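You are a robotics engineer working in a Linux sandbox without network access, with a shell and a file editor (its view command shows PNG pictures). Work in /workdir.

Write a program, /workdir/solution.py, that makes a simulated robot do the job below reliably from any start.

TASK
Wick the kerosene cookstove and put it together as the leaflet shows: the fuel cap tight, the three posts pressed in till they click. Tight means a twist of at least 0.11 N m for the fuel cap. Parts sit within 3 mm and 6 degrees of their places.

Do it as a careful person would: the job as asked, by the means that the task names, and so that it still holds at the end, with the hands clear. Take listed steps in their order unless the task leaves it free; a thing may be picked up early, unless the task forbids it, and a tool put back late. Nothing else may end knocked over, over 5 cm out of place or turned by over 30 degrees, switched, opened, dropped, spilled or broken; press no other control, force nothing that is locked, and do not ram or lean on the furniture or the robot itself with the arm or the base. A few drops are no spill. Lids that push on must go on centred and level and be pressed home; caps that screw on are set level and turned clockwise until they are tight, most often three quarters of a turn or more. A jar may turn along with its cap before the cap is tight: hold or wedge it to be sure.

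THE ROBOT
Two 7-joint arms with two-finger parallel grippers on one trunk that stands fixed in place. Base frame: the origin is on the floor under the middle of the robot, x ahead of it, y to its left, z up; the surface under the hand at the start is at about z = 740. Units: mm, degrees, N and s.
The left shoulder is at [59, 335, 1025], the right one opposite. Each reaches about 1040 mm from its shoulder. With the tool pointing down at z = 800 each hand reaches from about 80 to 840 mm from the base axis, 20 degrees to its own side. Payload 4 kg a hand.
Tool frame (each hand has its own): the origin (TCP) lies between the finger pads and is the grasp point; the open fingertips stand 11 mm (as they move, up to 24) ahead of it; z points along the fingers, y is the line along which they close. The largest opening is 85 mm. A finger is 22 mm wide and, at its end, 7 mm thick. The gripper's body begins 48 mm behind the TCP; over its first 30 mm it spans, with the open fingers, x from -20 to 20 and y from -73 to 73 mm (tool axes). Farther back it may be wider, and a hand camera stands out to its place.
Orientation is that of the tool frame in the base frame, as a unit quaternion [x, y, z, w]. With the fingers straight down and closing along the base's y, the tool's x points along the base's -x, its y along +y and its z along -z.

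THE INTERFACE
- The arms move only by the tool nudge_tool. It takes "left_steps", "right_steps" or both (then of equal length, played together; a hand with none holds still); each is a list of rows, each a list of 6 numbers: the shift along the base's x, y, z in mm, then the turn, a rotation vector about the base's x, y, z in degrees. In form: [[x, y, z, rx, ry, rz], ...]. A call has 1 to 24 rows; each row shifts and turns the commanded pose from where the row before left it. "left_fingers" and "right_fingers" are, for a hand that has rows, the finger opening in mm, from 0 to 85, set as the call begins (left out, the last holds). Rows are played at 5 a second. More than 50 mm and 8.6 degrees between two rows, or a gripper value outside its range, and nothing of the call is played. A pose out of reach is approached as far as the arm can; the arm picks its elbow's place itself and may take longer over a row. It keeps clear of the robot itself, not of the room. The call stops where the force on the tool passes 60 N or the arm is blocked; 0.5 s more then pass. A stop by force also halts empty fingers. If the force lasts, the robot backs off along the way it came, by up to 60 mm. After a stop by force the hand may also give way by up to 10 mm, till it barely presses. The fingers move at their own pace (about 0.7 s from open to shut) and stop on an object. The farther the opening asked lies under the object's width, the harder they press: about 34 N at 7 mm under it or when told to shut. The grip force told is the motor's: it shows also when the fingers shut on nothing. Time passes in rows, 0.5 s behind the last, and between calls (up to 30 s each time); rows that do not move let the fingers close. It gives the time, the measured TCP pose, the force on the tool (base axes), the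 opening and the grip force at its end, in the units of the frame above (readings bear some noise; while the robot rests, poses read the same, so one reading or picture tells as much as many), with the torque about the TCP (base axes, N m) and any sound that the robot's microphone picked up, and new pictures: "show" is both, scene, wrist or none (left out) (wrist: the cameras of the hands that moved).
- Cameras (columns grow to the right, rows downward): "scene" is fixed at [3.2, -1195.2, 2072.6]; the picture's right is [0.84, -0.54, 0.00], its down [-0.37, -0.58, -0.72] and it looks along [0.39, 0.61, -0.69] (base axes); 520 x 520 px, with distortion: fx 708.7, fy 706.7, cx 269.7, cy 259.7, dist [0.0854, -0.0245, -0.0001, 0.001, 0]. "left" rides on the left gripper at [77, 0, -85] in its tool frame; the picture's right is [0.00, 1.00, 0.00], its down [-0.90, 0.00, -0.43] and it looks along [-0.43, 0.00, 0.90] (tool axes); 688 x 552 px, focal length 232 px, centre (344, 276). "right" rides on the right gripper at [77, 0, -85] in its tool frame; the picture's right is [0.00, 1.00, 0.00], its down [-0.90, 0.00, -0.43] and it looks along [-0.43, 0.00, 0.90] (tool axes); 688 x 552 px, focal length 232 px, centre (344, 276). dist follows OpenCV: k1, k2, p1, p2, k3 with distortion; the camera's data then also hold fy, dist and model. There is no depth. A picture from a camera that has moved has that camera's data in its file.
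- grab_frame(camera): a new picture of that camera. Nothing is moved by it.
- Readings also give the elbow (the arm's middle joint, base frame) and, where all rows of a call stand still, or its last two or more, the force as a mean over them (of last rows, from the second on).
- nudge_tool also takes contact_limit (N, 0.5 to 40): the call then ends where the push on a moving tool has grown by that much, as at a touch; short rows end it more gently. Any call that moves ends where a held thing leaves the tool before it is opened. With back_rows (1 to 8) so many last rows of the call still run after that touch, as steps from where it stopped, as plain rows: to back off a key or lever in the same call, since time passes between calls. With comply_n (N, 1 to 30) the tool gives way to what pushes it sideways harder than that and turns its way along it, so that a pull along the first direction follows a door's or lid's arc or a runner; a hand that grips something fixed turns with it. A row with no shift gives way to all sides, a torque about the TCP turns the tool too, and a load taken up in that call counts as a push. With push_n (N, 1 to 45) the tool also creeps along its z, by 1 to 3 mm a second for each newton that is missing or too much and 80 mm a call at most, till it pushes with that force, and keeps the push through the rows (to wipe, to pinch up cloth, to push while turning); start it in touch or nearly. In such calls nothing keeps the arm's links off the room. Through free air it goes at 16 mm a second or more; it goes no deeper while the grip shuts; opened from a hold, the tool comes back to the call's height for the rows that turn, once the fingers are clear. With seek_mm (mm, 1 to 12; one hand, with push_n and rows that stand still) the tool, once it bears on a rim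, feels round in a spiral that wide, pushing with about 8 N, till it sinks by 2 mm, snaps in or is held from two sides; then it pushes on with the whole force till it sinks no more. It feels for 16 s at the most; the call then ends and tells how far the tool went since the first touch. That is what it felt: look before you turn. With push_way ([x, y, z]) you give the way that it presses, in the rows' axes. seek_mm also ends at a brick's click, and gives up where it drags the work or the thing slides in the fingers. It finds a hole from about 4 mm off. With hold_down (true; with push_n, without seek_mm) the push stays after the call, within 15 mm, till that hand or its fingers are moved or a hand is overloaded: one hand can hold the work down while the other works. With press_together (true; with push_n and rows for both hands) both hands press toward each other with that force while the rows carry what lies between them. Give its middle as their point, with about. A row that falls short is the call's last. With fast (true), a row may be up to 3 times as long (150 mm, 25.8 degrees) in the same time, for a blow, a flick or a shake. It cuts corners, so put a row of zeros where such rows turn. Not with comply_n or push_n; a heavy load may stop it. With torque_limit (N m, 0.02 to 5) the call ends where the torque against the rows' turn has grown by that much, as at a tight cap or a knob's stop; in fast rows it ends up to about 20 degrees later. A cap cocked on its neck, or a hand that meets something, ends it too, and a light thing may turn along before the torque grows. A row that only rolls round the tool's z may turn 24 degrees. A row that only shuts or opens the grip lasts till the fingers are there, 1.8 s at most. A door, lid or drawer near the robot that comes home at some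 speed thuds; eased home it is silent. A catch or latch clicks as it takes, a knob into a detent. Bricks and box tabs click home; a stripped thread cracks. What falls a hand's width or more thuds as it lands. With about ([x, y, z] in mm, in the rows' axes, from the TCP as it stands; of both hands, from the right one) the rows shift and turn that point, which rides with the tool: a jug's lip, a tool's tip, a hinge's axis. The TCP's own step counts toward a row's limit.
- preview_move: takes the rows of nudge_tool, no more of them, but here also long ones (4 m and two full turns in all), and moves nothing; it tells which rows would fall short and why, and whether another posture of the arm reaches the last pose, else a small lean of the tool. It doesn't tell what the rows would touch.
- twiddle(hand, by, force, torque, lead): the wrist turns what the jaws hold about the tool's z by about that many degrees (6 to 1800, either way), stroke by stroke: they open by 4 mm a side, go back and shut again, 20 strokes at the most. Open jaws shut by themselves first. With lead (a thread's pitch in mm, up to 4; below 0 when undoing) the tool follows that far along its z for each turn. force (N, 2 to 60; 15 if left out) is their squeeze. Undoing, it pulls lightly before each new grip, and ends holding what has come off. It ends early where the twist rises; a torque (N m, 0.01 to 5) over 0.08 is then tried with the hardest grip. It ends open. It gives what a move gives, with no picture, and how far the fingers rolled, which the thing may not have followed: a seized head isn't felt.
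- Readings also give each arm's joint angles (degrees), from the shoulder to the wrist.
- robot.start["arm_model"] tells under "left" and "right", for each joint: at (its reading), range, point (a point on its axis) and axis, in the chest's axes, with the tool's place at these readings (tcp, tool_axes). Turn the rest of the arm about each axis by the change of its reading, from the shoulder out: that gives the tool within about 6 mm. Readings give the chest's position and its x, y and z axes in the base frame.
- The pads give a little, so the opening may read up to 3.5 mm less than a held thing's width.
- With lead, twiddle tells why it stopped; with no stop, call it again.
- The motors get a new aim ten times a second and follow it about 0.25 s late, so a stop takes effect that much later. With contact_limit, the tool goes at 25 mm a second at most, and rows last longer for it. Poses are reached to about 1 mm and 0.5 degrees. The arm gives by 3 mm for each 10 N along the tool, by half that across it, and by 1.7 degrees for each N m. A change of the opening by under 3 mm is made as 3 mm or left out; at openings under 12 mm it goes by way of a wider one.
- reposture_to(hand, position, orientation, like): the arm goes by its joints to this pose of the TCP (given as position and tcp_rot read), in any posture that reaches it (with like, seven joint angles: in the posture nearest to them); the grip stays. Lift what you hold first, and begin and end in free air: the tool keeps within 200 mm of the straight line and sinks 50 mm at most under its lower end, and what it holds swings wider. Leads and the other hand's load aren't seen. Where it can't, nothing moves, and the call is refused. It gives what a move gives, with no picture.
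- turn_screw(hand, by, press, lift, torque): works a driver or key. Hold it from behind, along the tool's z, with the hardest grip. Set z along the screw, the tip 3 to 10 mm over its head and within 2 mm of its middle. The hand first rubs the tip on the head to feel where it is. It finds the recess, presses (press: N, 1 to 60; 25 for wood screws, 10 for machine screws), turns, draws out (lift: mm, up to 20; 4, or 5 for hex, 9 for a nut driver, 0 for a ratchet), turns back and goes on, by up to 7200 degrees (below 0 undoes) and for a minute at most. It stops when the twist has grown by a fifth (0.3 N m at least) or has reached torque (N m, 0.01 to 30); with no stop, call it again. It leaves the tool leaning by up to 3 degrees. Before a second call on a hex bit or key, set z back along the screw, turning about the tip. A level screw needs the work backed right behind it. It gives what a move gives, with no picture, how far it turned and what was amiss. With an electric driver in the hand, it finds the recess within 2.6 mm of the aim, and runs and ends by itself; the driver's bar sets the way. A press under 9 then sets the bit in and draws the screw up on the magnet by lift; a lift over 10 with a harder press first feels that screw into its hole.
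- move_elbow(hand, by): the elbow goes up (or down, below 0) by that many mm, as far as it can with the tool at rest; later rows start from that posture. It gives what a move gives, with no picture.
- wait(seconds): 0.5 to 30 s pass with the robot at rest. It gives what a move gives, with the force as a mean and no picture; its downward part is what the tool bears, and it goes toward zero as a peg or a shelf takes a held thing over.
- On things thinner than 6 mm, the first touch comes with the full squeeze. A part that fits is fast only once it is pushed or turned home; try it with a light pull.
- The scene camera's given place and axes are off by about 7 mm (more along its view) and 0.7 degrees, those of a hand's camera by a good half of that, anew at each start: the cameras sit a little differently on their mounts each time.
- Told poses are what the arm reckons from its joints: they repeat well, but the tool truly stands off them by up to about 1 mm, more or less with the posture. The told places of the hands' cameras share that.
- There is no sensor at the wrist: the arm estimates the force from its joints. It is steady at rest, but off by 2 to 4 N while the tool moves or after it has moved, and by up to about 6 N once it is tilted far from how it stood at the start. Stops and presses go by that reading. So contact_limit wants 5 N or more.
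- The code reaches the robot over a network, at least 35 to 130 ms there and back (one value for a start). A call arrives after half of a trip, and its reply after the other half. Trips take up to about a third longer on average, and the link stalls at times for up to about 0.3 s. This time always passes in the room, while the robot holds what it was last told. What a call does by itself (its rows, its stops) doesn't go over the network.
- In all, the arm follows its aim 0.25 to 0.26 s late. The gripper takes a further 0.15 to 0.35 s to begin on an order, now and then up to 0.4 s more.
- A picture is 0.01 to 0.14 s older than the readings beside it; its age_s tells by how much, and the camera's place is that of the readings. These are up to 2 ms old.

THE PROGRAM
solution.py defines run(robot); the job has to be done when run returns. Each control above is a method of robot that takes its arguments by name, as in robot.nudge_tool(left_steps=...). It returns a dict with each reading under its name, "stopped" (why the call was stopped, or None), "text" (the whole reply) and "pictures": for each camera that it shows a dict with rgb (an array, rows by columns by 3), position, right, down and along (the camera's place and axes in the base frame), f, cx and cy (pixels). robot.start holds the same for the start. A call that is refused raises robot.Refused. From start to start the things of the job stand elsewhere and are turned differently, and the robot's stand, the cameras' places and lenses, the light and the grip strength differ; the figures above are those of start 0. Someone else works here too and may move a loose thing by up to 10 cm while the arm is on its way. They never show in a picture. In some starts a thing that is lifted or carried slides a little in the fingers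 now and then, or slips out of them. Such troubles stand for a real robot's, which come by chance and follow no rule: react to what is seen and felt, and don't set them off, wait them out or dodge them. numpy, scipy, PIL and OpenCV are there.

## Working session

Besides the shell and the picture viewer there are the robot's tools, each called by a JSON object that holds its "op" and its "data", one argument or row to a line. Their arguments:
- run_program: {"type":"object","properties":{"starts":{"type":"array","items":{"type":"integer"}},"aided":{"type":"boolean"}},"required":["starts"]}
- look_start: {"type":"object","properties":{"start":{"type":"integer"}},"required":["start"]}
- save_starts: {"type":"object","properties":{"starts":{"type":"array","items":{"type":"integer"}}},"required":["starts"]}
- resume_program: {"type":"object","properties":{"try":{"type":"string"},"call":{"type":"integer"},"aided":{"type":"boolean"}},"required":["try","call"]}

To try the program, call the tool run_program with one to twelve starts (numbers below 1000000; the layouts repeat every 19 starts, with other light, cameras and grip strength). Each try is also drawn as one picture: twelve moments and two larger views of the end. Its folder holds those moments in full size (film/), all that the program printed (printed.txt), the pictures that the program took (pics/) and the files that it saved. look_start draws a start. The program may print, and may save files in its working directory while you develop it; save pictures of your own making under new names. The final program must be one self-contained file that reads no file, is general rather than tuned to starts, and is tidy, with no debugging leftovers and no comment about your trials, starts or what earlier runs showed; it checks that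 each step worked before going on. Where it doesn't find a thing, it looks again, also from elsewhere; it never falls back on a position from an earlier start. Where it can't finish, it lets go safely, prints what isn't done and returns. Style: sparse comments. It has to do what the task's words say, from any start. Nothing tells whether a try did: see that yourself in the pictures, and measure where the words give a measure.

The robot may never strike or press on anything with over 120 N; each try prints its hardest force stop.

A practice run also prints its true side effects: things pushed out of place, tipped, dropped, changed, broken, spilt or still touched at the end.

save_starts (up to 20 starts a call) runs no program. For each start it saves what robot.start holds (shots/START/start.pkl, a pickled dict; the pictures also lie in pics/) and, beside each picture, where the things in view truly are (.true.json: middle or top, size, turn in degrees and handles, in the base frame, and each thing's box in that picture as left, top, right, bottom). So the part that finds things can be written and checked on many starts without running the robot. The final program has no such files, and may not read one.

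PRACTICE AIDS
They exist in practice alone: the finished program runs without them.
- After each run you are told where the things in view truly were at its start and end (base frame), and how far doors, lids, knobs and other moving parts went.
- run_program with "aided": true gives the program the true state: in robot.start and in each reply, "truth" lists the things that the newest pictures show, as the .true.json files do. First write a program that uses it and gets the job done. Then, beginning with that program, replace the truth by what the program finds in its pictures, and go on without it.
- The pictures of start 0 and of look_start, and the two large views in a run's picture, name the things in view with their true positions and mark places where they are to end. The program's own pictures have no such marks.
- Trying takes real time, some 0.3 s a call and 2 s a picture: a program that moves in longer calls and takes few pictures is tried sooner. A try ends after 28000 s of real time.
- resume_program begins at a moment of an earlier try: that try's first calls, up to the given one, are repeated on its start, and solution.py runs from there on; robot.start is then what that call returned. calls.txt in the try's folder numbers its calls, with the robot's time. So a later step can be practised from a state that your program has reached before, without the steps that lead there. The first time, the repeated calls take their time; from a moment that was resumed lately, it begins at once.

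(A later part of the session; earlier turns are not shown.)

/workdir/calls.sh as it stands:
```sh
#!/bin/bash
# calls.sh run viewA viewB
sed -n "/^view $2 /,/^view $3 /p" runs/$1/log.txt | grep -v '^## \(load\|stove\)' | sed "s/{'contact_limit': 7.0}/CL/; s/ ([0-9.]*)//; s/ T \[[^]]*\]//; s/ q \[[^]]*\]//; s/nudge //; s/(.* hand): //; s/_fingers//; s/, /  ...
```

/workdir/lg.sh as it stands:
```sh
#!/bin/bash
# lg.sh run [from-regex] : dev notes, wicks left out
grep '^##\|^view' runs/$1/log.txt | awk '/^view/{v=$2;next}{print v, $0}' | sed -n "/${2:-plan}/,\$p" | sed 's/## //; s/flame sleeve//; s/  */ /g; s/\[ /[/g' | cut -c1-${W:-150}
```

```bash
cd /workdir && cat src/e_bench.py src/f_plan.py
```

```text
# ---------------------------------------------------------------- what is where

HEADROOM = 25.0


def parking(side, stove):
    return Pose((470, stove[1] + (400 if side == "left" else -500), 1100), tool_axes(0, 12))


class Thing:
    def __init__(self, shape, pose, views=(), fitted=False):
        self.shape, self.pose, self.views, self.fitted = shape, pose, list(views), fitted

    @property
    def middle(self):
        return self.pose(self.shape.middle)

    @property
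    def points(self):
        return self.pose(self.shape.skin)


class Bench:
    """The stove, the board and all parts that have been found. A part that is lost or held has no place here."""

    def __init__(self, stove, views):
        self.stove = Thing(STOVE, stove)
        self.board = Thing(BOARD, fit(BOARD, Pose(stove(X * BOARD_AHEAD)), views, (5, 5, 0, 0, 0, 1)).pose)
        self.things = [self.stove]
        self.parking = {side: parking(side, stove.p) for side in SIDES}

    def all(self, shape, fitted=False):
        return [thing for thing in self.things if thing.shape is shape and thing.fitted == fitted]

    def ceiling(self, place=np.zeros(3), radius=np.inf, but=None):
        """The height over which a hand may travel, everywhere or just round one place."""
        points = np.concatenate([thing.points for thing in self.things if thing is not but])
        return points[norm(points[:, :2] - place[:2]) < radius, 2].max(initial=BOARD_Z) + HEADROOM

    def floor(self, points):
        on_board = (np.abs(self.board.pose.inv(points)[..., :2]) < BOARD_HALF).all(-1)
        return np.where(on_board, BOARD_Z, TABLE_Z)

    def cloud(self, but=None):
        return np.concatenate([thing.points for thing in self.things + [self.board] if thing is not but])

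    def screens(self, point, but=None):
        return [(thing.shape, thing.pose) for thing in self.things
                if thing is not but and norm((thing.middle - point)[:2]) < 170]

    def room(self, places):
        """How far each place lies, in plan, from every thing and from the leaflet and walls."""
        points = self.cloud()
        return cKDTree(points[np.abs(points[:, 2] - BOARD_Z) > 0.01, :2]).query(places[..., :2])[0]

    def free_spots(self, thing):
        """A few level places with room for the thing and a hand, handy to both the thing and the robot."""
        spots = self.board.pose(grid((-280, -460, 0), (100, 420, 0), 20).reshape(-1, 3))
        spots[:, 2] = self.floor(spots)
        rim = spots[:, None] + polar(thing.shape.radius + 15, np.arange(0, 360, 45))
        room = self.room(spots) - thing.shape.radius
        usable = (self.floor(rim) == spots[:, 2:]).all(1) & (room > 35) & (spots[:, 0] > 430)
        cost = norm(spots - thing.middle) / 3 + np.abs(spots[:, 0] - 520) - np.minimum(room, 110)
        chosen = []
        for spot in spots[usable][np.argsort(cost[usable])]:
            if len(chosen) < 3 and all(norm(spot - other) > 90 for other in chosen):
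                chosen.append(spot)
        return chosen

    def rests_freely(self, shape, pose):
        """Whether the pose stands on the floor, outside all known things."""
        points = pose(shape.skin)
        gap = np.percentile(points[:, 2] - self.floor(points), 1)
        others = cKDTree(np.concatenate([thing.points for thing in self.things]))
        return -4 < gap < 7 and np.mean(others.query(points[::3])[0] < 4) < 0.08

    def search(self, shape, count, edges):
        """Adds up to count things of this shape that show in the edge map."""
        floors = (BOARD_Z,) if shape in STANDS.values() else (TABLE_Z, BOARD_Z)
        allowed = np.kron(self.room(edges.places[::2, ::2]) > 8, np.ones((2, 2), bool))
        allowed = allowed[:edges.places.shape[0], :edges.places.shape[1]]
        found = []
        for poses in edges.peaks(shape, resting(shape, floors), allowed, 2 * count + 2):
            views = nearest(edges.views, poses[0](shape.middle))
            for view in views:
                view.screens = self.screens(poses[0].p)
            fits = [f for f in (refit(shape, pose, views) for pose in poses) if self.rests_freely(shape, f.pose)]
            best = max(fits, key=lambda f: f.evidence + 0.04 * f.count * is_level(f.pose), default=None)
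            if best and colour_fits(shape, best.pose, views):
                found.append((best, views))
        found.sort(key=lambda pair: -pair[0].support)
        dev('search', shape.name, np.round([f.support for f, _ in found], 2))
        added = []
        for best, views in found:
            if len(added) < count and best.support > (0.28 if shape in STANDS.values() else 0.36) and self.rests_freely(shape, best.pose):
                added.append(Thing(shape, best.pose, views))
                self.things.append(added[-1])
        return added

    def empty_holders(self, rod):
        return [holder for holder in self.all(HOLDERS[rod])
                if all(norm(thing.pose.p - holder.pose.p) > 10 for thing in self.all(rod))]

    def search_stands(self, rod, count, edges):
        """Adds the rods that stand in known holders, and up to count more with their holders."""
        for holder in self.empty_holders(rod):
            views = [view for view in nearest(edges.views, holder.middle, 3) if view.shows(holder.middle)]
            if views and colour_fits(STANDS[rod], holder.pose, views):
                self.things.append(Thing(rod, holder.pose))
        for stand in self.search(STANDS[rod], count, edges):
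            stand.shape = rod
            self.things.append(Thing(HOLDERS[rod], stand.pose))


# ---------------------------------------------------------------- choosing how to hold a part

Grasp = namedtuple("Grasp", "pose width opening cost")
Move = namedtuple("Move", "cost arm grasp pick put")
LOOK_BACK, ELBOW_ROOM, STEEPEST = 55.0, 40.0, 63.0


def pinch(pitch, low, width, opening, past=None, wall=0.0, cost=0.0):
    """A grasp in the part's frame. The fingers lean by pitch, end low over the foot and reach past the axis."""
    sin, cos = abs(np.sin(np.radians(pitch))), np.cos(np.radians(pitch))
    past = 11 + 4 * sin if past is None else past
    tip = Pose((np.copysign(past - 11 * cos, pitch) if pitch else 0, wall, low + 11 * sin), tool_axes(0, pitch))
    return Grasp(tip @ Pose(-UP * tip_reach(width)), width, opening, cost + (pitch / 45) ** 2 + 0.3 * (pitch < 0))


def moved(grasp, change):
    return grasp._replace(pose=change @ grasp.pose)


def end_for_end(shape):
    return Pose(UP * shape.height, turn(X * 180))


LEANS, STEEP = (0, 15, 28, 40), (45, 58, -45, -58)
GRASPS = {
    CAP: [pinch(a, low, 30, 46, cost=low / 20) for a in LEANS for low in (3, 7)]
    + [moved(pinch(a, 3, 30, 46, past=12), change) for a in STEEP for change in (Pose(), end_for_end(CAP))],
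    WICK: [pinch(a, 41.5, 8, 24) for a in LEANS] + [pinch(a, 34, 8, 24, past=2.6, cost=1) for a in STEEP],
    NARROW: [pinch(a, low, 55, 74, cost=low / 25) for a in LEANS for low in (42, 54)]
    + [pinch(a, 36, 55, 74, cost=2) for a in STEEP],
    SPREADER: [pinch(a, 11, 14, 32) for a in LEANS + (50, 58, -15, -28)],
    WIDE: [pinch(a, low, 3.8, 20, wall=wall, cost=(low - 62) / 12)
           for a in (0, 14, 26, 36) for low in (62, 67, 73) for wall in (-45.3, 45.3)],
    CASING: [pinch(a, 83, 3.8, 20, wall=wall) for a in (0, 12, 22, 32) for wall in (-57, 57)],
    POST: [pinch(a, 98 + a / 6, 13.6, 30) for a in LEANS]
    + [pinch(a, 70, 13.6, 30, past=5, cost=1) for a in STEEP],
    RING: [moved(pinch(a, 5.5, 6.9, 26), spin(LUGS[0]) @ Pose(X * 52) @ spin(way))
           for a in (0, 12, 24, 34) for way in (0, 180)],
}


def back(tool, distance=LOOK_BACK):
    return tool @ Pose(-UP * distance)


def released(grasp):
    return min(grasp.opening, max(grasp.width + 8, 13))


class Planner:
    """Weighs the ways to work on one thing by the arms' postures and by the room round the hand."""

    def __init__(self, bench, arms, thing):
        self.bench, self.arms, self.thing = bench, arms, thing
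        self.clouds = {}
        for arm, other in (arms, arms[::-1]):
            parked = bench.parking[other.side](grid((-90, -90, -420), (90, 90, 30), 30).reshape(-1, 3))
            self.clouds[arm] = np.concatenate([bench.cloud(but=thing), parked])

    def crowding(self, arm, tool, opening, sweep=0.0):
        """0 with room to spare, 1 at the least room allowed, infinite beyond; the hand comes from sweep back."""
        boxes = hand_boxes(opening)
        corners = tool(hand_points(opening))
        over_floor = (corners[:, 2] - self.bench.floor(corners)).reshape(-1, 8).min(1)
        boxes[:, 4] -= sweep
        q = tool.inv(self.clouds[arm])
        q = q[(np.abs(q[:, 0]) < 120) & (np.abs(q[:, 1]) < 100) & (q[:, 2] < 45) & (q[:, 2] > -460)]
        apart = norm(np.maximum(boxes[:, None, ::2] - q, q - boxes[:, None, 1::2]).clip(0)).min(1, initial=99)
        fingers = np.arange(len(boxes)) < 4
        least, ample = np.where(fingers, 0.7, 4), np.where(fingers, 5, 16)
        worst = ((ample - np.minimum(apart, over_floor + 0.3)) / (ample - least)).max()
        return np.inf if worst > 1 else max(worst, 0) ** 2

    def effort(self, arm, tool, riding, ceiling):
        """The strain of working at the pose, of looking at it and of lifting things away from it."""
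        if 180 - tool.tilt > STEEPEST:
            return np.inf
        across = MIRROR[arm.side][1] * (tool.p - self.bench.stove.pose.p)[1]
        total = strain(arm.side, tool) + (max(0, across) / 200) ** 2
        for pose in (back(tool), raised(tool, riding, ceiling)):
            if total < np.inf:
                total += strain(arm.side, pose) / 2
        return total

    def options(self, arm, grasp, poses):
        """(effort, pose) for each turn of each pose about its own axis, the easiest first."""
        shape, rated = self.thing.shape, []
        riding = riding_points(grasp.width, Load(shape, grasp.pose.inv, grasp))
        for pose in poses:
            ceiling = self.bench.ceiling(pose.p, shape.radius + ELBOW_ROOM, self.thing)
            turns = range(0, 360, 120) if shape is RING else bearing(pose.R[2]) + np.arange(0, 360, 15)
            rated += [(self.effort(arm, p @ grasp.pose, riding, ceiling), p) for p in (pose @ spin(a) for a in turns)]
        return sorted((option for option in rated if option[0] < np.inf), key=lambda option: option[0])

    def roomiest(self, arm, grasp, options, limit, picking=False):
        """The cheapest option under limit. To pick, the hand comes along its axis; else it goes straight up or down."""
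        best, opening = None, grasp.opening if picking else released(grasp)
        for effort, pose in options:
            if effort >= limit:
                break
            tool = pose @ grasp.pose
            cost = effort + 1.5 * self.crowding(arm, tool, opening, LOOK_BACK * picking)
            if cost < limit and all(self.crowding(arm, tool + UP * h, opening) < np.inf for h in (20, 55)):
                limit, best = cost, pose
        return (limit, best) if best else (np.inf, None)

    def putting(self, arm, targets):
        """The best of the targets for what the arm holds, or None."""
        grasp = arm.load.grasp
        return self.roomiest(arm, grasp, self.options(arm, grasp, targets), np.inf)[1]

    def move(self, targets, start=None, limit=99):
        """The best way to take the thing to one of the targets, or None. Pick and put are poses of the thing."""
        shape, start, best = self.thing.shape, start or self.thing.pose, Move(limit, *[None] * 4)
        stances = [start] + [start @ end_for_end(shape)] * (shape in REVERSIBLE)
        for grasp in sorted(GRASPS[shape], key=lambda grasp: grasp.cost):
            for arm in self.arms:
                picks = grasp.cost < best.cost and self.options(arm, grasp, stances)
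                puts = picks and self.options(arm, grasp, targets)
                if puts:
                    base = grasp.cost + 0.4 * arm.at(self.bench.parking[arm.side], 15, 8)
                    spare = best.cost - base
                    put_cost, put = self.roomiest(arm, grasp, puts, spare - picks[0][0])
                    pick_cost, pick = self.roomiest(arm, grasp, picks, spare - put_cost, picking=True)
                    if pick:
                        best = Move(base + pick_cost + put_cost, arm, grasp, pick, put)
        return best if best.arm else None
```

```bash
cd /workdir && cat src/g_job.py src/h_run.py src/z_dev.py
```

```text
# ---------------------------------------------------------------- the job

# A seat's place on the stove, how deep its part goes in, and how far short of that it may come to bear.
Seat = namedtuple("Seat", "shape place depth slack")
STEPS = ([Seat(CAP, NECK - UP * 5, 6, 3.5)]
         + [Seat(WICK, (*TUBES[k, :2], TANK_TOP), 35, 12) for k in (0, 7, 1, 6, 2, 5, 3, 4)]
         + [Seat(NARROW, UP * PLATE_TOP, 28, 3.2), Seat(SPREADER, UP * (PLATE_TOP + 63), 8, 3.5),
            Seat(WIDE, UP * PLATE_TOP, 75, 3.2), Seat(CASING, UP * PLATE_TOP, 82, 3.2)]
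         + [Seat(POST, (*socket[:2], TANK_TOP), 18, 9) for socket in SOCKETS]
         + [Seat(RING, UP * (TANK_TOP + POST_SHOULDER), 12, 5)])
HOPS = [np.zeros(3), *polar(2, [0, 180, 60, 240, 120, 300]), *polar(4, [0, 180, 45, 225, 90, 270, 135, 315])]
TOUCH = 7.0


class Job:
    def __init__(self, robot):
        self.rig = Rig(robot)
        self.arms = tuple(self.rig.arms.values())
        self.bench, self.stoves, self.last_seen = None, {}, {}

    # -------- getting about

    def travel(self, arm, goal, fingers=None):
        """Goes straight up, over everything, and straight down to goal."""
        if goal is not self.bench.parking[arm.side]:
            self.park(*(other for other in self.arms if other is not arm))
        riding, ceiling = riding_points(arm.opening, arm.load), self.bench.ceiling()

        def clear(tool):
            if not arm.load:
                return tool
            return raised(tool, riding, self.bench.ceiling(tool(arm.load.pose.p), arm.load.shape.radius + ELBOW_ROOM))

        start = clear(arm.pose)
        if not arm.at(arm.aloft(start, ceiling), 3, 2):
            arm.follow(start, arm.aloft(start, ceiling))
        arm.fly(clear(goal), ceiling, fingers)
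        if not arm.at(goal, 1, 0.5):
            arm.follow(clear(goal), goal)

    def park(self, *arms):
        for arm in arms:
            if not arm.at(self.bench.parking[arm.side], 15, 8):
                self.travel(arm, self.bench.parking[arm.side])

    # -------- looking

    def survey(self):
        """Finds the stove, calibrates both hand cameras on it and finds the parts."""
        pictures = self.rig.reading["pictures"]
        middle, _ = spot_stove([View(pictures["scene"])] + [View(pictures[arm.side], arm) for arm in self.arms])
        for arm in self.arms:
            arm.raise_elbow()
        self.arms[1].fly(parking("right", middle), 0)
        stove, views = None, []
        for arm in self.arms:
            close = []
            for distance, roll in ((230, 0), (230, 80), (115, 80), (115, -80), (115, 0)):
                burner = Pose(middle + UP * PLATE_TOP, tool_axes(arm.heading_to(middle), 25))
                arm.fly(back(burner, distance) @ spin(roll), 0)
                close.append(arm.view())
                if stove is None:
                    found = fit_stove(spot_stove(close)[0], close)
                    if found.support < 0.25:
                        raise Trouble("the stove is not to be seen")
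                    middle = np.r_[found.pose.p[:2], BOARD_Z]
                    stove = Pose(middle, found.pose.R)
            self.stoves[arm] = stove = calibrate(arm, stove, close)
            dev('cal', arm.side, fmt(stove), np.round([support(STOVE, stove, [v])[0] for v in close], 2))
            arm.follow(arm.pose + UP * 100)
            views += close[:1] + self.sweep(arm, self.survey_spots(arm))
            arm.fly(parking(arm.side, middle), 0)
        self.bench = Bench(stove, views)
        edges = EdgeMap(views, middle[:2] + (-330, -600), middle[:2] + (300, 560))
        for shape in (CASING, RING, WIDE, NARROW, SPREADER, CAP):
            self.bench.search(shape, 1, edges)
        self.bench.search_stands(WICK, len(TUBES), edges)
        self.bench.search_stands(POST, len(SOCKETS), edges)

    def survey_spots(self, arm):
        spots = np.array([(-30, -200, 0), (-30, -400, 0), (-200, -400, 0), (-200, -200, 0)])
        return self.stoves[arm].p + spots * MIRROR[arm.side]

    def sweep(self, arm, spots, height=1050):
        views = []
        for x, y, _ in spots:
            arm.fly(Pose((x, y, height), tool_axes(0, np.interp(x, (450, 650), (12, 22)))), 0, 85)
            views.append(arm.view())
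        return views

    def look_for(self, shape):
        """Searches round where the part was last seen, then everywhere."""
        stove = self.bench.stove.pose.p
        near = self.last_seen.get(shape, stove)
        rounds = [near + (-30, 0, 0) + polar(75, [45, 135, 225, 315])]
        rounds += [self.survey_spots(arm) for arm in self.arms]
        rounds += [stove + polar(150, [80, 180, 280]) + (-100, 0, 0)]
        for spots in rounds:
            spots = np.clip(spots, (400, stove[1] - 520, 0), (stove[0] + 110, stove[1] + 420, 0))
            middle = spots.mean(0)
            arm = self.arms[int(middle[1] < stove[1])]
            self.travel(arm, Pose((*spots[0, :2], 1020), tool_axes(0, 22)), 85)
            edges = EdgeMap(self.sweep(arm, spots, 1020), middle[:2] - 260, middle[:2] + 260)
            if shape in HOLDERS:
                self.bench.search_stands(shape, 1, edges)
            if self.bench.all(shape) or self.bench.search(shape, 1, edges):
                return
        raise Lost(f"the {shape.name} is not to be found")

    def look_again(self, thing, view):
        """Refines the thing's pose from close by; forgets a thing that is not where it was."""
        upright = is_level(thing.pose)
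        shape = STANDS[thing.shape] if upright and thing.shape in STANDS else thing.shape
        view.screens = [screen for screen in self.bench.screens(thing.middle, but=thing)]
        found = refit(shape, thing.pose, [view] + ([] if upright else thing.views))
        share = support(shape, found.pose, [view])[0]
        dev('again', shape.name, f'{share:.2f}', (found.pose.p - thing.pose.p).round(1), versus(thing.shape, found.pose))
        if share < (0.12 if shape in STANDS.values() else 0.3) or not colour_fits(shape, found.pose, [view]):
            self.bench.things.remove(thing)
            raise Trouble(f"the {thing.shape.name} is not where it was")
        thing.pose = found.pose

    def check_load(self, arm, view):
        """Measures how the part lies in the fingers."""
        shape, pose, grasp = arm.load
        tool, pads = arm.pose, arm.pose(UP * (tip_reach(arm.opening) - 6))
        pose = tool @ pose
        spreads = (0.6, 0.3, 1, 1.5 if shape in (WIDE, CASING, RING) else 0, 1.5, 0)
        view.screens = self.bench.screens(pose.p)
        found = fit(shape, pose, [view], spreads, (4, 3, 2, 1.5), tool.R, pads)
        d = (tool.inv @ found.pose).p - arm.load.pose.p
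        dev('load', shape.name, f'{found.support:.2f}/{found.count}', d.round(1), (tool.R.T @ rotvec(found.pose.R @ pose.R.T)).round(1), 'nominal', versus(shape, pose), 'fit', versus(shape, found.pose))
        arm.load = arm.load._replace(pose=tool.inv @ found.pose)

    # -------- handling

    def pick(self, thing, move):
        arm, grasp = move.arm, move.grasp
        hold = thing.pose.inv @ move.pick @ grasp.pose
        self.last_seen[thing.shape] = thing.middle
        self.travel(arm, back(thing.pose @ hold), grasp.opening)
        self.look_again(thing, arm.view())
        tool = thing.pose @ hold
        arm.follow(back(tool, LOOK_BACK - 8))
        if arm.follow(tool, stride=4, contact_limit=TOUCH) or arm.at(tool, 2.5, 2):
            arm.settle(tool)
            arm.grip(0)
        self.bench.things.remove(thing)
        if arm.opening < 1 or abs(arm.opening - grasp.width) > 3:
            self.withdraw(arm, grasp.opening)
            raise Trouble(f"the fingers missed the {thing.shape.name}")
        arm.load = Load(thing.shape, grasp.pose.inv, grasp)

    def withdraw(self, arm, opening):
        arm.load = None
        arm.grip(opening)
        arm.follow(arm.aim + UP * 25, stride=10)
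        arm.follow(arm.aim + UP * 40)

    def lower(self, arm, pose, seat):
        """Brings the held part down to pose; where it bears on a rim, it hops round till it goes in."""
        tool, height = pose @ arm.load.pose.inv, seat.depth + 4
        ahead = spin(bearing(np.cross(tool.R[:, 1], UP)))
        for hop in HOPS:
            goal = tool + ahead(hop)
            if arm.follow(goal + UP * height, stride=3, contact_limit=TOUCH):
                arm.settle(goal + UP * height)
                if height < 40 or arm.follow(goal + UP * 12, stride=3.5, contact_limit=TOUCH):
                    arm.follow(goal - UP * 3, stride=2, contact_limit=TOUCH)
            height = arm.pose.p[2] - tool.p[2]
            dev('lower', seat.shape.name, hop.round(1), (arm.pose.p - tool.p).round(1))
            if height < seat.slack:
                return
            height += 4
            arm.follow(arm.pose + UP * 5)
        raise Trouble(f"the {seat.shape.name} does not go in")

    def press_post(self, arm):
        """Pushes the held post down till it clicks."""
        for force in (18, 25, 32, None):
            if "snap" in self.rig.sounds:
                return
            if force:
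                arm.play([np.zeros(6)] * 4, push_n=force, push_way=[0, 0, -1])
        raise Trouble("the post does not click")

    def screw_cap(self, cap):
        """Turns the cap in short strokes, which keep the fingers off the burner plate, till it bears the twist."""
        def tool(arm, roll):
            return self.stoves[arm] @ Pose(NECK + UP * (tip_reach(30) - 4), tool_axes(roll, 0))

        arm = min(self.arms, key=lambda arm: strain(arm.side, back(tool(arm, 0))))

        def regrip():
            arm.grip(37)
            arm.follow(tool(arm, 40))
            arm.settle(tool(arm, 40))
            arm.grip(0)
            if abs(arm.opening - 30) > 3:
                self.bench.things.remove(cap)
                self.withdraw(arm, 37)
                raise Trouble("the fuel cap is not on its neck")

        self.travel(arm, back(tool(arm, 0), 30), 42)
        arm.follow(tool(arm, 0), stride=4, contact_limit=TOUCH)
        idle, tight = [0.0], False
        for _ in range(24):
            regrip()
            if arm.play([(0, 0, -0.2, 0, 0, -13.3)] * 6, torque_limit=0.42):
                idle.append(arm.read("ft_torque")[2])
                if idle[-1] < 0.25:
                    continue
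                idle.pop()
            # A stop by torque turns the cap back a little, so the last bit goes in measured steps.
            regrip()
            twists = []
            while len(twists) < 26 and not tight:
                arm.play([(0, 0, 0, 0, 0, -3), np.zeros(6), np.zeros(6)])
                twists.append(arm.read("ft_torque")[2] - np.median(idle))
                tight = np.sum(np.array(twists[-5:]) > 0.28) >= 3
            dev('twists', len(idle), np.round(idle, 2), np.round(twists, 2))
            if tight:
                break
        self.withdraw(arm, 37)
        view = arm.view()
        found = fit(CAP, self.stoves[arm] @ Pose(NECK - UP * 12), [view], (0.5, 0.5, 4, 0, 0, 0), (4, 3, 2, 1.5))
        dev('cap', tight, f'{found.support:.2f}', found.pose.p.round(1), versus(CAP, found.pose))
        cap.pose = found.pose
        if not tight:
            raise Trouble("the fuel cap does not come tight")

    def install(self, thing, move, seat):
        arm, shape = move.arm, thing.shape
        self.pick(thing, move)
        relative = self.bench.stove.pose.inv @ move.put
        self.travel(arm, (self.stoves[arm] @ relative + UP * (seat.depth + 18)) @ move.grasp.pose)
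        view = arm.view()
        self.check_load(arm, view)
        view.screens.append((shape, arm.pose @ arm.load.pose))
        found = fit(STOVE, self.stoves[arm], [view], (1, 1, 0, 0, 0, 0), (3, 2, 1.5))
        dev('stove', f'{found.support:.2f}/{found.count}', self.stoves[arm].p.round(1), (found.pose.p - self.stoves[arm].p).round(1))
        pose = self.stoves[arm] @ relative
        self.rig.sounds = ""
        self.lower(arm, pose, seat)
        if shape is POST:
            self.press_post(arm)
        self.withdraw(arm, released(move.grasp))
        view = arm.view()
        view.screens = self.bench.screens(pose.p)
        found = fit(shape, pose, [view], (2, 2, 0, 0, 0, 0), (3, 2, 1.5))
        dev('seated', f'{found.support:.2f}/{found.count}', (found.pose.p - pose.p).round(1), versus(shape, pose))
        self.bench.things.append(Thing(shape, pose, fitted=True))
        if shape is CAP:
            self.screw_cap(self.bench.things[-1])

    def rests_for(self, thing):
        """Where the thing may be stood: a rod in a holder, anything else on a free spot."""
        if thing.shape in HOLDERS:
            return [holder.pose for holder in self.bench.empty_holders(thing.shape)]
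        return [Pose(spot) for spot in self.bench.free_spots(thing)]

    def set_aside(self, thing):
        """Stands the thing up elsewhere. One that is upside down is first laid so that it can be stood up."""
        shape, rests = thing.shape, self.rests_for(thing)
        planner = Planner(self.bench, self.arms, thing)
        move = planner.move(rests)
        if not move and rests and thing.pose.tilt > 110:
            on_side = Pose(UP * shape.radius, turn(Y * 90)) @ Pose(-shape.middle)
            lying = [rests[0] @ spin(a) @ on_side for a in range(0, 360, 20)]
            move = planner.move([pose for pose in lying if planner.move(rests[:1], pose, 4)])
        if move:
            self.pick(thing, move)
            self.put_down(move.arm, move.put)
        return bool(move)

    def put_down(self, arm, pose):
        shape, _, grasp = arm.load
        depth = HOLDERS[shape].height if shape in HOLDERS else 0
        self.travel(arm, pose @ grasp.pose + UP * (depth + 25))
        self.check_load(arm, arm.view())
        self.lower(arm, pose, Seat(shape, None, depth + 4, 9))
        self.bench.things.append(Thing(shape, pose))
        self.withdraw(arm, grasp.opening)

    def make_way(self, thing):
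        """Sets aside a neighbour that keeps the hands from the thing."""
        loose = [other for other in self.bench.things if other.shape in GRASPS and other.shape not in HOLDERS
                 and not other.fitted and other is not thing]
        for other in sorted(loose, key=lambda other: norm(other.middle - thing.middle))[:3]:
            self.bench.things.remove(other)
            helps = Planner(self.bench, self.arms, thing).move(self.rests_for(thing))
            self.bench.things.append(other)
            if helps and self.set_aside(other):
                return
        raise Trouble(f"the {thing.shape.name} is out of reach")

    def do(self, seat):
        """Gets one part into its seat."""
        target = self.bench.stove.pose @ Pose(seat.place)
        for _ in range(8):
            try:
                if not self.bench.all(seat.shape):
                    self.look_for(seat.shape)
                thing = min(self.bench.all(seat.shape), key=lambda thing: thing.pose.p[0] + norm(thing.pose.p - target.p))
                move = Planner(self.bench, self.arms, thing).move([target])
                dev('plan', seat.shape.name, move and (move.arm.side, round(float(move.cost), 1), round(180 - move.grasp.pose.tilt)))
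                if move:
                    return self.install(thing, move, seat)
                if not self.set_aside(thing):
                    self.make_way(thing)
            except Lost:
                raise
            except Trouble as trouble:
                print(f"{trouble}; trying again")
                if isinstance(trouble, Slipped):
                    self.last_seen[trouble.shape] = trouble.place
                self.let_go()
        raise Trouble(f"the {seat.shape.name} is not in its place")

    def let_go(self):
        """Sets down whatever a hand still holds."""
        for arm in self.arms:
            if arm.load:
                thing = Thing(arm.load.shape, arm.pose @ arm.load.pose)
                put = Planner(self.bench, self.arms, thing).putting(arm, self.rests_for(thing))
                self.put_down(arm, put)


def run(robot):
    job, todo = Job(robot), list(STEPS)
    try:
        job.survey()
        while todo:
            job.do(todo[0])
            todo.pop(0)
    except (Trouble, robot.Refused) as trouble:
        print(f"Stopped: {trouble}. Not done: {', '.join(seat.shape.name for seat in todo)}.")
    try:
        job.let_go()
        job.park(*job.arms)
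    except (Trouble, robot.Refused) as trouble:
        print(f"The hands are not parked: {trouble}.")


import pickle, time
from PIL import Image
_JOB = []; _init = Job.__init__
def _devinit(self, robot): _init(self, robot); _JOB[:] = [self]
Job.__init__ = _devinit
_N = [0]; _RIG = []
_view, _call = Arm.view, Rig.call
def _devview(self):
    v = _view(self); _N[0] += 1; v.n = _N[0]
    pic = self.rig.reading['pictures'][self.side]
    d = {k: x for k, x in pic.items() if k != 'rgb'}
    d.update(side=self.side, p=v.tool.p, R=v.tool.R, opening=v.opening, mount=(self.mount.p, self.mount.R), truth=self.rig.reading.get('truth'), call=self.rig.__dict__.get('n', 0))
    ld = self.load; job = _JOB[0] if _JOB else None
    d['load'] = ld and (ld.shape.name, ld.pose.p, ld.pose.R, ld.grasp.width)
    if job and job.bench: d['things'] = [(t.shape.name, t.pose.p, t.pose.R, t.fitted) for t in job.bench.things]; d['stove'] = (job.stoves[self].p, job.stoves[self].R)
    pickle.dump(d, open(f'v{_N[0]:03d}.pkl', 'wb')); Image.fromarray(v.rgb).save(f'v{_N[0]:03d}.png', compress_level=1)
    log('view', _N[0], self.side)
    return v
def log(*a):
    with open('log.txt', 'a') as f: print(*a, file=f)
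def _devcall(self, name, **a):
    _RIG[:] = [self]; t = time.time(); r = _call(self, name, **a); self.n = self.__dict__.get('n', 0) + 1
    h = a.get('hand') or ('left' if 'left_steps' in a else 'right')
    if name not in ('grab_frame',):
        extra = [l[:150] for l in r['text'].split('\n') if not l.startswith(('left_', 'right_', 'chest', 'time', 'left joints', 'right joints'))]
        opts = {k: v for k, v in a.items() if not k.endswith('steps') and k not in ('hand', 'position', 'orientation', 'like')}
        log(self.n, name[:5], h[0], len(a.get(h + '_steps', [])), opts or '', 't', r.get('time'), f'({time.time() - t:.1f})', r.get(h + '_position'), 'F', r.get(h + '_ft_force'), 'T', r.get(h + '_ft_torque'), 'o', r.get(h + '_opening'), 'q', [int(x) for x in r.get(h + '_joint angles', [])], extra or '')
    return r
Arm.view, Rig.call = _devview, _devcall
def fmt(P): return f'{P.p.round(1)} ax{P.axis.round(3)} yaw{bearing(P.R[:, 0]):.1f}'
def dev(*a, quiet=False): log('#-' if quiet else '##', *a)
NAMES = {WICK: 'cotton wick'}
def versus(shape, pose):
    """estimate minus truth"""
    c = pose(shape.middle); L = [t for t in _RIG[0].reading.get('truth') or [] if t['name'] == NAMES.get(shape, shape.name)]
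    if not L: return '-'
    t = min(L, key=lambda t: norm(c - t['centre']))
    return f"err{(c - t['centre']).round(1)} tilt {pose.tilt:.1f}/{t['tilt']}"
```

```bash
cd /workdir && ls runs runs/015* | head -60; cat runs/015_start31/printed.txt; ./lg.sh 015_start31 'plan burner'
```

```text
runs:
002_start1
003_start0
004_start9
005_start9
006_start9
007_start9
008_start18
008_start5
009_start19
009_start20
009_start21
009_start22
009_start23
009_start26
009_start27
009_start31
009_start32
009_start33
009_start34
009_start36
010_start9
011_start9
012_start9
013_start9
014_start18
014_start28
014_start41
014_start5
015_start20
015_start22
015_start31
015_start32
015_start34
015_start37

runs/015_start20:
calls.txt
film
film.png
log.txt
pics
printed.txt
solution.py
v001.pkl
v001.png
v002.pkl
v002.png
v003.pkl
v003.png
v004.pkl
v004.png
v005.pkl
v005.png
v006.pkl
v006.png
v007.pkl
v007.png
v008.pkl
v008.png
the burner casing does not go in; trying again
the post does not click; trying again
the fingers missed the stove post; trying again
the fingers missed the stove post; trying again
the fingers missed the stove post; trying again
the fingers missed the stove post; trying again
the fingers missed the stove post; trying again
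the fingers missed the stove post; trying again
the fingers missed the stove post; trying again
the fingers missed the stove post; trying again
the fingers missed the stove post; trying again
Stopped: the stove post is not in its place. Not done: stove post, pot ring.
57 plan burner casing ('right', 1.3, 32)
58 again burner casing 0.58 [0. -0.6 0.3] err[-0.5 0.7 2.6] tilt 0.4/0
59 load burner casing 0.11/71 [1.1 0.2 0.4] [-0.1 0.7 0. ] nominal err[6.1 2.4 6.1] tilt 0.2/3 fit err[6.4 2.8 6.4] tilt 1.0/3
59 stove 0.56/72 [724.6 40.1 752. ] [0.5 -0.3 0. ]
59 lower burner casing [0. 0. 0.] [-0.1 0.3 8.7]
59 lower burner casing [2. 0. 0.] [-1.5 -2.1 8.8]
59 lower burner casing [-2. 0. 0.] [1.8 2.8 3.9]
59 lower burner casing [1. 1.7 0. ] [0.7 -2.7 8.6]
59 lower burner casing [-1. -1.7 0. ] [-0.2 3. 4.4]
59 lower burner casing [-1. 1.7 0. ] [2.3 0.6 5.7]
59 lower burner casing [1. -1.7 0. ] [-0.8 0.3 5.6]
59 lower burner casing [4. 0. 0.] [-1.5 -4. 7.9]
59 lower burner casing [-4. 0. 0.] [2. 4. 4.4]
59 lower burner casing [2.8 2.8 0. ] [2.2 -3.6 9.8]
59 lower burner casing [-2.8 -2.8 0. ] [-1.3 3.9 4.3]
59 lower burner casing [0. 4. 0.] [3.3 -2.4 9. ]
59 lower burner casing [-0. -4. 0.] [-3.2 2.2 5.2]
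59 lower burner casing [-2.8 2.8 0. ] [3.8 1.8 5.8]
59 lower burner casing [2.8 -2.8 0. ] [-3.5 -1.8 7.3]
60 load burner casing 0.10/72 [0.2 0.9 -0.6] [-0.6 0.2 0. ] nominal err[2.9 -4.1 7.5] tilt 1.0/5 fit err[2.5 -4.5 8.1] tilt 1.4/5
60 lower burner casing [0. 0. 0.] [0.4 -0.1 4.9]
60 plan burner casing ('right', 1.6, 32)
61 again burner casing 0.69 [-5.3 2.1 0. ] err[0.1 -0.6 0.1] tilt 0.0/0
62 load burner casing 0.66/71 [-1.1 -0.9 -0.2] [0.6 -0.5 0. ] nominal err[1.6 0.8 0. ] tilt 0.3/1 fit err[0.9 0.4 -0.4] tilt 0.8/1
62 stove 0.59/72 [724.6 40.1 752. ] [0.5 -0.3 0. ]
62 lower burner casing [0. 0. 0.] [-0. 0.6 0.3]
63 seated 0.60/66 [0. -0.3 0. ] err[0.6 0.1 0.1] tilt 0.0/0
63 plan stove post ('right', 2.5, 40)
64 again post in its holder 0.43 [-1.5 1.2 0. ] err[-1.3 0.9 0. ] tilt 0.0/0
65 load stove post 0.21/23 [-0.2 -0. -0.1] [-0. -0.2 0. ] nominal err[-1.5 1.1 2.9] tilt 0.2/0 fit err[-1.5 1.1 2.8] tilt 0.2/0
65 stove 0.45/7 [724.6 40.1 752. ] [0.4 -0. 0. ]
65 lower stove post [0. 0. 0.] [0.4 0.1 1.5]
66 load stove post 0.32/23 [-0.2 0. 0. ] [-0. -0.2 0. ] nominal err[2.9 -2.6 -1.5] tilt 0.2/7 fit err[3. -2.7 -1.6] tilt 0.4/7
66 lower stove post [0. 0. 0.] [0.2 -0.6 16.2]
66 lower stove post [2. 0. 0.] [-2. 1.8 16.1]
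66 lower stove post [-2. 0. 0.] [1.9 -1.4 16. ]
66 lower stove post [1. 1.7 0. ] [-1.3 -1.3 16. ]
66 lower stove post [-1. -1.7 0. ] [1.6 0.7 15.9]
66 lower stove post [-1. 1.7 0. ] [0.3 -1.8 16. ]
66 lower stove post [1. -1.7 0. ] [0.1 1.9 15.6]
66 lower stove post [4. 0. 0.] [-3.8 2.5 -1.2]
66 plan stove post ('right', 2.5, 40)
67 again post in its holder 0.25 [-0.2 0.8 0. ] err[0. 60.5 0. ] tilt 0.0/0
67 plan stove post ('right', 2.6, 40)
68 again post in its holder 0.42 [-1.1 0.6 0. ] err[-1. 0.2 0. ] tilt 0.0/0
69 load stove post 0.49/23 [-0.7 0. -0.4] [-0. -0.6 0. ] nominal err[-1.3 0.1 0.6] tilt 0.2/0 fit err[-1.4 0. 0.4] tilt 0.7/0
69 stove 0.50/8 [724.6 40.1 752. ] [0.1 -0.1 0. ]
69 lower stove post [0. 0. 0.] [0.3 0.1 1.6]
70 seated 0.52/28 [0.3 -0.9 0. ] err[-0.4 0.6 -1. ] tilt 0.0/0
70 plan stove post ('right', 1.5, 28)
71 again post in its holder 0.35 [0. 0.1 0. ] err[-30.3 -95.7 49. ] tilt 0.0/102
72 load stove post 0.29/49 [2.1 0.1 0.7] [-0. 1.3 0. ] nominal err[-121.5 72.1 32.6] tilt 0.3/0 fit err[-121. 72.4 33. ] tilt 1.5/0
72 stove 0.46/20 [724.6 40.1 752. ] [0.2 -0.1 0. ]
72 lower stove post [0. 0. 0.] [3.7 0.2 0. ]
73 seated 0.39/65 [1. 0.7 0. ] err[-125.3 71.8 -1. ] tilt 0.0/0
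77 search post in its holder [0.13 0.13 0.1 0.1 ]
77 plan stove post ('right', 0.5, 15)
78 again post in its holder 0.27 [0. 1.5 0. ] err[-30.8 26.2 49. ] tilt 0.0/102
82 search post in its holder [0.2 0.12 0.1 0.08]
82 plan stove post ('right', 0.5, 15)
83 again post in its holder 0.29 [0.6 2.2 0. ] err[-30.2 26.8 49. ] tilt 0.0/102
87 search post in its holder [0.2 0.12 0.11 0.1 ]
87 plan stove post ('right', 0.5, 15)
88 again post in its holder 0.29 [0.4 2. 0. ] err[-30.5 26.7 49. ] tilt 0.0/102
92 search post in its holder [0.2 0.12 0.1 0.09]
92 plan stove post ('right', 0.5, 15)
93 again post in its holder 0.27 [0.8 1.8 0. ] err[-30. 26.5 49. ] tilt 0.0/102
97 search post in its holder [0.19 0.11 0.1 0.08]
97 plan stove post ('right', 0.5, 15)
98 again post in its holder 0.26 [0.5 1.5 0. ] err[-30.3 26.2 49. ] tilt 0.0/102
102 search post in its holder [0.2 0.1 0.1 0.08]
102 plan stove post ('right', 0.5, 15)
103 again post in its holder 0.27 [-0.5 1.9 0. ] err[-31.3 26.6 49. ] tilt 0.0/102
107 search post in its holder [0.2 0.1 0.09 0.08]
107 plan stove post ('right', 0.5, 15)
108 again post in its holder 0.27 [0.8 1.8 0. ] err[-30. 26.4 49. ] tilt 0.0/102
112 search post in its holder [0.2 0.12 0.11 0.08]
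112 plan stove post ('right', 0.5, 15)
113 again post in its holder 0.25 [0.9 1.9 0. ] err[-29.9 26.6 49. ] tilt 0.0/102
```

```bash
cd /workdir && cat off.py t8.py vw.py ed.py x_hdr.py
```

```text
import os,pickle,glob,time
from PIL import Image,ImageDraw
for _f in sorted(glob.glob('/workdir/src/[a-y]_*.py')): exec(compile(open(_f).read(),_f,'exec'))
def load(f): return pickle.load(open(f,'rb'))
M0=Pose((77,0,-85),np.c_[Y,unit([-.903,0,-.43]),unit([-.43,0,.903])])
class FA:
    def __init__(s,side): s.side=side; s.mount=M0
    def at(s,*a): return False
def oldview(f,arm,told=False):
    p=load(f); st=p['st']; h=arm.side
    arm.pose=Pose(st[h+'_position'],Rotation.from_quat(st[h+'_tcp_rot']).as_matrix()); arm.opening=st[h+'_opening']
    v=View(p,arm)
    if told: v.tool=v.told@M0.inv
    return v
def draw(view,items,box=None,S=3,pad=25,mask=False):
    pts=[]
    for shape,pose in items:
        seen=view.camera.inv@pose; m=match_edges(view,shape,seen,1.5)
        uv=view.pixels(seen(m.points)); ok=m.weights*np.exp(-.5*(misses(view,m,seen)/.8)**2)
        pts+=list(zip(uv,ok))
    if box is None:
        U=np.array([u for u,_ in pts]) if pts else np.array([[300,250],[400,350]]); box=(*np.floor(U.min(0)-pad).astype(int),*np.ceil(U.max(0)+pad).astype(int))
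    if S<0: S=-S/max(box[2]-box[0],box[3]-box[1])
    rgb=(255*(view.rgb/255.)**.75).astype(np.uint8)
    if mask: rgb[view.free<.5,2]=140
    im=Image.fromarray(rgb).crop(box); im=im.resize((int(im.width*S),int(im.height*S)),Image.BICUBIC); d=ImageDraw.Draw(im)
    for u,ok in pts:
        x,y=(u+.5-box[:2])*S; d.ellipse([x-1,y-1,x+1,y+1],fill=(0,255,255) if ok>.4 else (255,0,255))
    return im
def cat(ims,f='v/a.png',cols=1):
    rows=[ims[i:i+cols] for i in range(0,len(ims),cols)]
    M=Image.new('RGB',(max(sum(i.width for i in r) for r in rows),sum(max(i.height for i in r) for r in rows))); y=0
    for r in rows:
        x=0
        for i in r: M.paste(i,(x,y)); x+=i.width
        y+=max(i.height for i in r)
    M.save(f)
def fmt(P): return f'{P.p.round(1)} ax{P.axis.round(3)} yaw{bearing(P.R[:,0]):.1f}'
def views(run,idx=None,mounts=None):
    """recorded views of a run; each arm's mount is the last recorded one"""
    fs=sorted(glob.glob(f'{run}/v[0-9]*.pkl')); D={int(f[-7:-4]):(f,load(f)) for f in fs}; arms={h:FA(h) for h in SIDES}; out={}
    for n,(f,d) in D.items():
        a=arms[d['side']]; a.mount=Pose(*d['mount'])
        if idx is None or n in idx:
            a.pose=Pose(d['p'],d['R']); a.opening=d['opening']; d['rgb']=np.array(Image.open(f[:-4]+'.png')); v=View(d,a); v.truth=d['truth']; v.n=n; out[n]=v
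    return out
RUNS=sorted(glob.glob('/workdir/runs/00[89]_start*'),key=lambda r:int(r.split('start')[1])%19)
def survey(run):
    V=views(run); st=load(run+'/start.pkl'); things={}
    for t in st['truth']+[t for v in V.values() for t in v.truth or []]: things[(t['name'],tuple(np.round(np.array(t['centre'])/8)) if t['name'] in('cotton wick','stove post') else 0)]=t
    T=np.r_[np.array([t['centre'] for t in things.values() if 'wick' in t['name']]).min(0)[:2]+(128,-165),752]
    if not os.path.exists(run+'/cal.pkl'):
        for r in (range(1,6),range(10,15)):
            a=V[r[0]].arm; a.mount=M0; s=calibrate(a,Pose(T)+(2,-2,0),[V[k] for k in r]); print(run[-2:],(s.p-T).round(1)[:2],round(bearing(s.R[:,0]),2),(M0.inv@a.mount).p.round(1),rotvec(M0.R.T@a.mount.R).round(2),np.round([support(STOVE,s,[V[k]])[0] for k in r],2))
        pickle.dump([(V[k].arm.mount.p,V[k].arm.mount.R) for k in (1,10)],open(run+'/cal.pkl','wb'))
    for k,m in zip((1,10),load(run+'/cal.pkl')): V[k].arm.mount=Pose(*m)
    return V,Pose(T),list(things.values())

NOTE=[]
def dev(*a,**k): NOTE[:]=a
def versus(*a): return ''
from off import *
import sys
def bench(run):
    f=run+'/bench.pkl'; V,S,th=survey(run); W=[V[k] for k in (1,6,7,8,9,10,15,16,17,18)]; B=Bench(S,W)
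    ALL={s.name:s for s in [CASING,RING,WIDE,NARROW,SPREADER,CAP,WICK,POST,*HOLDERS.values()]}
    if not os.path.exists(f):
        E=EdgeMap(W,S.p[:2]+(-330,-600),S.p[:2]+(300,560))
        for sh in (CASING,RING,WIDE,NARROW,SPREADER,CAP): B.search(sh,1,E)
        B.search_stands(WICK,8,E); B.search_stands(POST,3,E)
        pickle.dump([(t.shape.name,t.pose.p,t.pose.R) for t in B.things[1:]],open(f,'wb'))
    B.things[1:]=[Thing(ALL[n],Pose(p,R)) for n,p,R in load(f)]
    return B,S
arms=[FA('left'),FA('right')]
if __name__=='__main__':
  for run in RUNS[int(sys.argv[1])::2]:
    B,S=bench(run); out=[]; t0=time.time()
    seats=[(CAP,NECK-UP*6)]+[(WICK,TUBES[k]*(1,1,0)+UP*60) for k in (0,7,1,6,2,5,3,4)]+[(NARROW,UP*90),(SPREADER,UP*153),(WIDE,UP*90),(CASING,UP*90)]+[(POST,s*(1,1,0)+UP*60) for s in SOCKETS]+[(RING,UP*184)]
    for k,(sh,p) in enumerate(seats):
        t=B.all(sh)[0]; seat=S@Pose(p)
        m=None
        if sh is WICK and 1<k<8: pass
        else:
            m=Planner(B,arms,t).move([seat])
            out.append(f"{sh.name.split()[0][:3]}:"+(f"{m.arm.side[0]}{180-m.grasp.pose.tilt:.0f}/{180-(m.pick@m.grasp.pose).tilt:.0f}c{m.cost:.1f}" if m else 'NONE'))
        t.pose=seat; t.fitted=True
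    print(int(run.split('start')[1])%19,round(time.time()-t0),' '.join(out))
import sys
from PIL import Image
import numpy as np
# vw.py run:n[:x0,y0,x1,y1] ...
ims=[]
for a in sys.argv[1:]:
    p=a.split(':'); im=Image.open(f'/workdir/runs/{p[0]}/v{int(p[1]):03d}.png'); box=tuple(map(int,p[2].split(','))) if len(p)>2 else (174,130,514,470)
    im=Image.fromarray((255*(np.array(im)/255.)**.75).astype(np.uint8)).crop(box); S=440/im.height; ims.append(im.resize((int(im.width*S),440),Image.BICUBIC))
c=3; rows=[ims[i:i+c] for i in range(0,len(ims),c)]
M=Image.new('RGB',(max(sum(i.width for i in r) for r in rows),440*len(rows)))
for j,r in enumerate(rows):
    x=0
    for i in r: M.paste(i,(x,440*j)); x+=i.width
M.save('/workdir/v/a.png')
def edit(f,*pairs):
    f='/workdir/src/'+f; s=open(f).read()
    for a,b in pairs:
        if isinstance(a,tuple):
            i=s.index(a[0]); j=s.index(a[1],i) if a[1] else len(s); s=s[:i]+b+s[j:]
        else:
            assert a in s,(f,a); s=s.replace(a,b)
    open(f,'w').write(s)


def bare(robot, side):
    rig = Rig.__new__(Rig); rig.robot, rig.reading, rig.sounds = robot, dict(robot.start), ''
    arm = Arm.__new__(Arm); arm.rig, arm.side, arm.load, arm.shoulder = rig, side, None, SHOULDER * MIRROR[side]; arm.mount = Pose()
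    def truth(name='fuel cap'):
        rig.call('grab_frame', camera=side)
        return [(t['centre'], t['yaw'], t['tilt']) for t in rig.reading['truth'] if t['name'] == name]
    return rig, arm, truth
```

```bash
cd /workdir && W=130 ./calls.sh 015_start31 58 59; W=140 ./calls.sh 015_start31 64 66 | head -50; python vw.py 015_start31:59:100,60,600,500 015_start31:62:100,60,600,500 015_start31:65 015_start31:66 015_start31:71 015_start31:72
```

```text
view 58 right
## again burner casing 0.58 [ 0.  -0.6  0.3] err[-0.5  0.7  2.6] tilt 0.4/0
351 r 1  t 580.2 [763.3 -142.9 903.7] F [-0.1 -0.5 -0.2] o 20.0 
#- aim [ 0.4  0.2 -0.2] [0.1 0.4 0. ]
352 r 12 CL t 583.2 [778.8 -123.4 863.8] F [0.1 0.5 -0.3] o 20.0 
#- aim [-0.   0.7 -0.2] [0.1 0.4 0. ]
353 r 1 {'right': 0.0} t 584.4 [778.8 -123.2 863.7] F [0.9 0.6 -0.7] o 2.4 
#- aim [-0.   0.7 -0.2] [-0.1  0.   0.1]
354 r 6  t 586.4 [778.3 -123.2 1065.6] F [-0.4 -0.8 -0.9] o 2.4 
#- aim [-0.5 -0.   0.5] [ 0.2  0.2 -0. ]
355 r 6  t 588.1 [671.0 60.1 1064.7] F [0.5 -0.2 -2.6] o 2.4 
#- aim [ 0.4 -0.5  0.5] [ 0.1 -0.3  0.1]
356 r 2  t 589.3 [670.9 60.6 1051.0] F [-0.7 -0.4 -1.5] o 2.4 
#- aim [ 0.3 -0.  -0.2] [ 0.1 -0.2  0.2]
view 59 right
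view 64 right
## again post in its holder 0.43 [-1.5  1.2  0. ] err[-1.3  0.9  0. ] tilt 0.0/0
#- hole [-0.13]
455 r 1  t 722.8 [579.2 -98.5 918.2] F [-0.4 -0.4 -0.4] o 30.0 
#- aim [0.6 0.4 0.1] [ 0.1 -0.  -0.3]
456 r 12 CL t 725.8 [605.8 -114.7 881.9] F [0.3 -1.3 0.8] o 30.0 
#- aim [ 1.  -0.7 -0.2] [-0.1  0.1  0.1]
457 r 1  t 726.6 [605.0 -113.5 882.0] F [0.5 -1.0 1.1] o 30.0 
#- aim [ 0.2  0.5 -0.1] [-0.1  0.1  0.1]
458 r 1 {'right': 0.0} t 727.8 [605.0 -113.4 882.0] F [0.5 -0.6 1.2] o 14.0 
#- aim [ 0.1  0.4 -0.1] [0.1 0.  0.1]
459 r 7  t 729.8 [605.1 -113.9 1092.4] F [-0.1 -0.6 0.8] o 14.0 
#- aim [ 0.1 -0.5  1. ] [ 0.  0. -0.]
460 r 8  t 732.2 [798.3 37.6 1091.3] F [-0.3 -1.2 -0.6] o 14.0 
#- aim [ 0.7 -0.3 -0.1] [ 0.3  0.  -0. ]
461 r 4  t 733.7 [797.6 38.2 979.0] F [0.6 -0.2 -0.2] o 14.0 
#- aim [-0.   0.3  0.9] [ 0.2  0.  -0.1]
view 65 right
463 r 5 CL t 735.6 [797.8 37.9 963.1] F [0.2 -1.4 -0.3] o 14.0 
#- aim [ 0.3  0.1 -1.1] [-0.2  0.3 -0.2]
464 r 1  t 736.4 [797.8 38.0 963.8] F [0.1 -1.5 -0.6] o 14.0 
#- aim [ 0.3  0.2 -0.4] [-0.1  0.3 -0.2]
465 r 13 CL t 739.6 [797.9 37.9 943.7] F [-0.8 -1.3 4.0] o 14.0 
#- aim [0.4 0.1 4.5] [-0.   0.  -0.1]
## lower stove post [0. 0. 0.] [0.4 0.1 1.5]
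466 r 4 {'push_n': 18 'push_way': [0 0 -1]} t 741.0 [800.6 38.7 943.0] F [-1.0 -2.5 13.3] o 14.0 
#- aim [3.1 0.9 3.8] [ 0.5 -1.6 -0. ]
467 r 4 {'push_n': 25 'push_way': [0 0 -1]} t 742.5 [801.9 38.8 942.4] F [-2.8 -3.0 22.0] o 14.0 
#- aim [ 1.3  0.1 -0.6] [-0.  -0.8 -0. ]
468 r 4 {'push_n': 32 'push_way': [0 0 -1]} t 744.4 [802.1 38.9 942.5] F [-2.2 -2.3 1.1] o 14.0 ['stops so far: 1' 'stopped in row 4 the arm
#- aim [0.2 0.1 0.1] [ 0.2 -0.7  0.1]
469 r 5  t 746.0 [803.0 38.6 1089.6] F [0.4 -0.1 -0.5] o 14.0 ['stops so far: 1']
#- aim [ 0.9 -0.3 -1.3] [ 0.1  0.  -0.1]
470 r 8  t 748.2 [606.7 -114.8 1091.4] F [0.0 0.4 -0.4] o 14.0 ['stops so far: 1']
#- aim [ 0.4  0.4 -0.1] [ 0.2 -0.  -0.4]
471 r 6  t 750.0 [607.0 -114.5 921.7] F [-1.0 -0.7 -0.4] o 14.0 ['stops so far: 1']
#- aim [ 0.7  0.7 -1.4] [0.1 0.  0. ]
view 66 right
```

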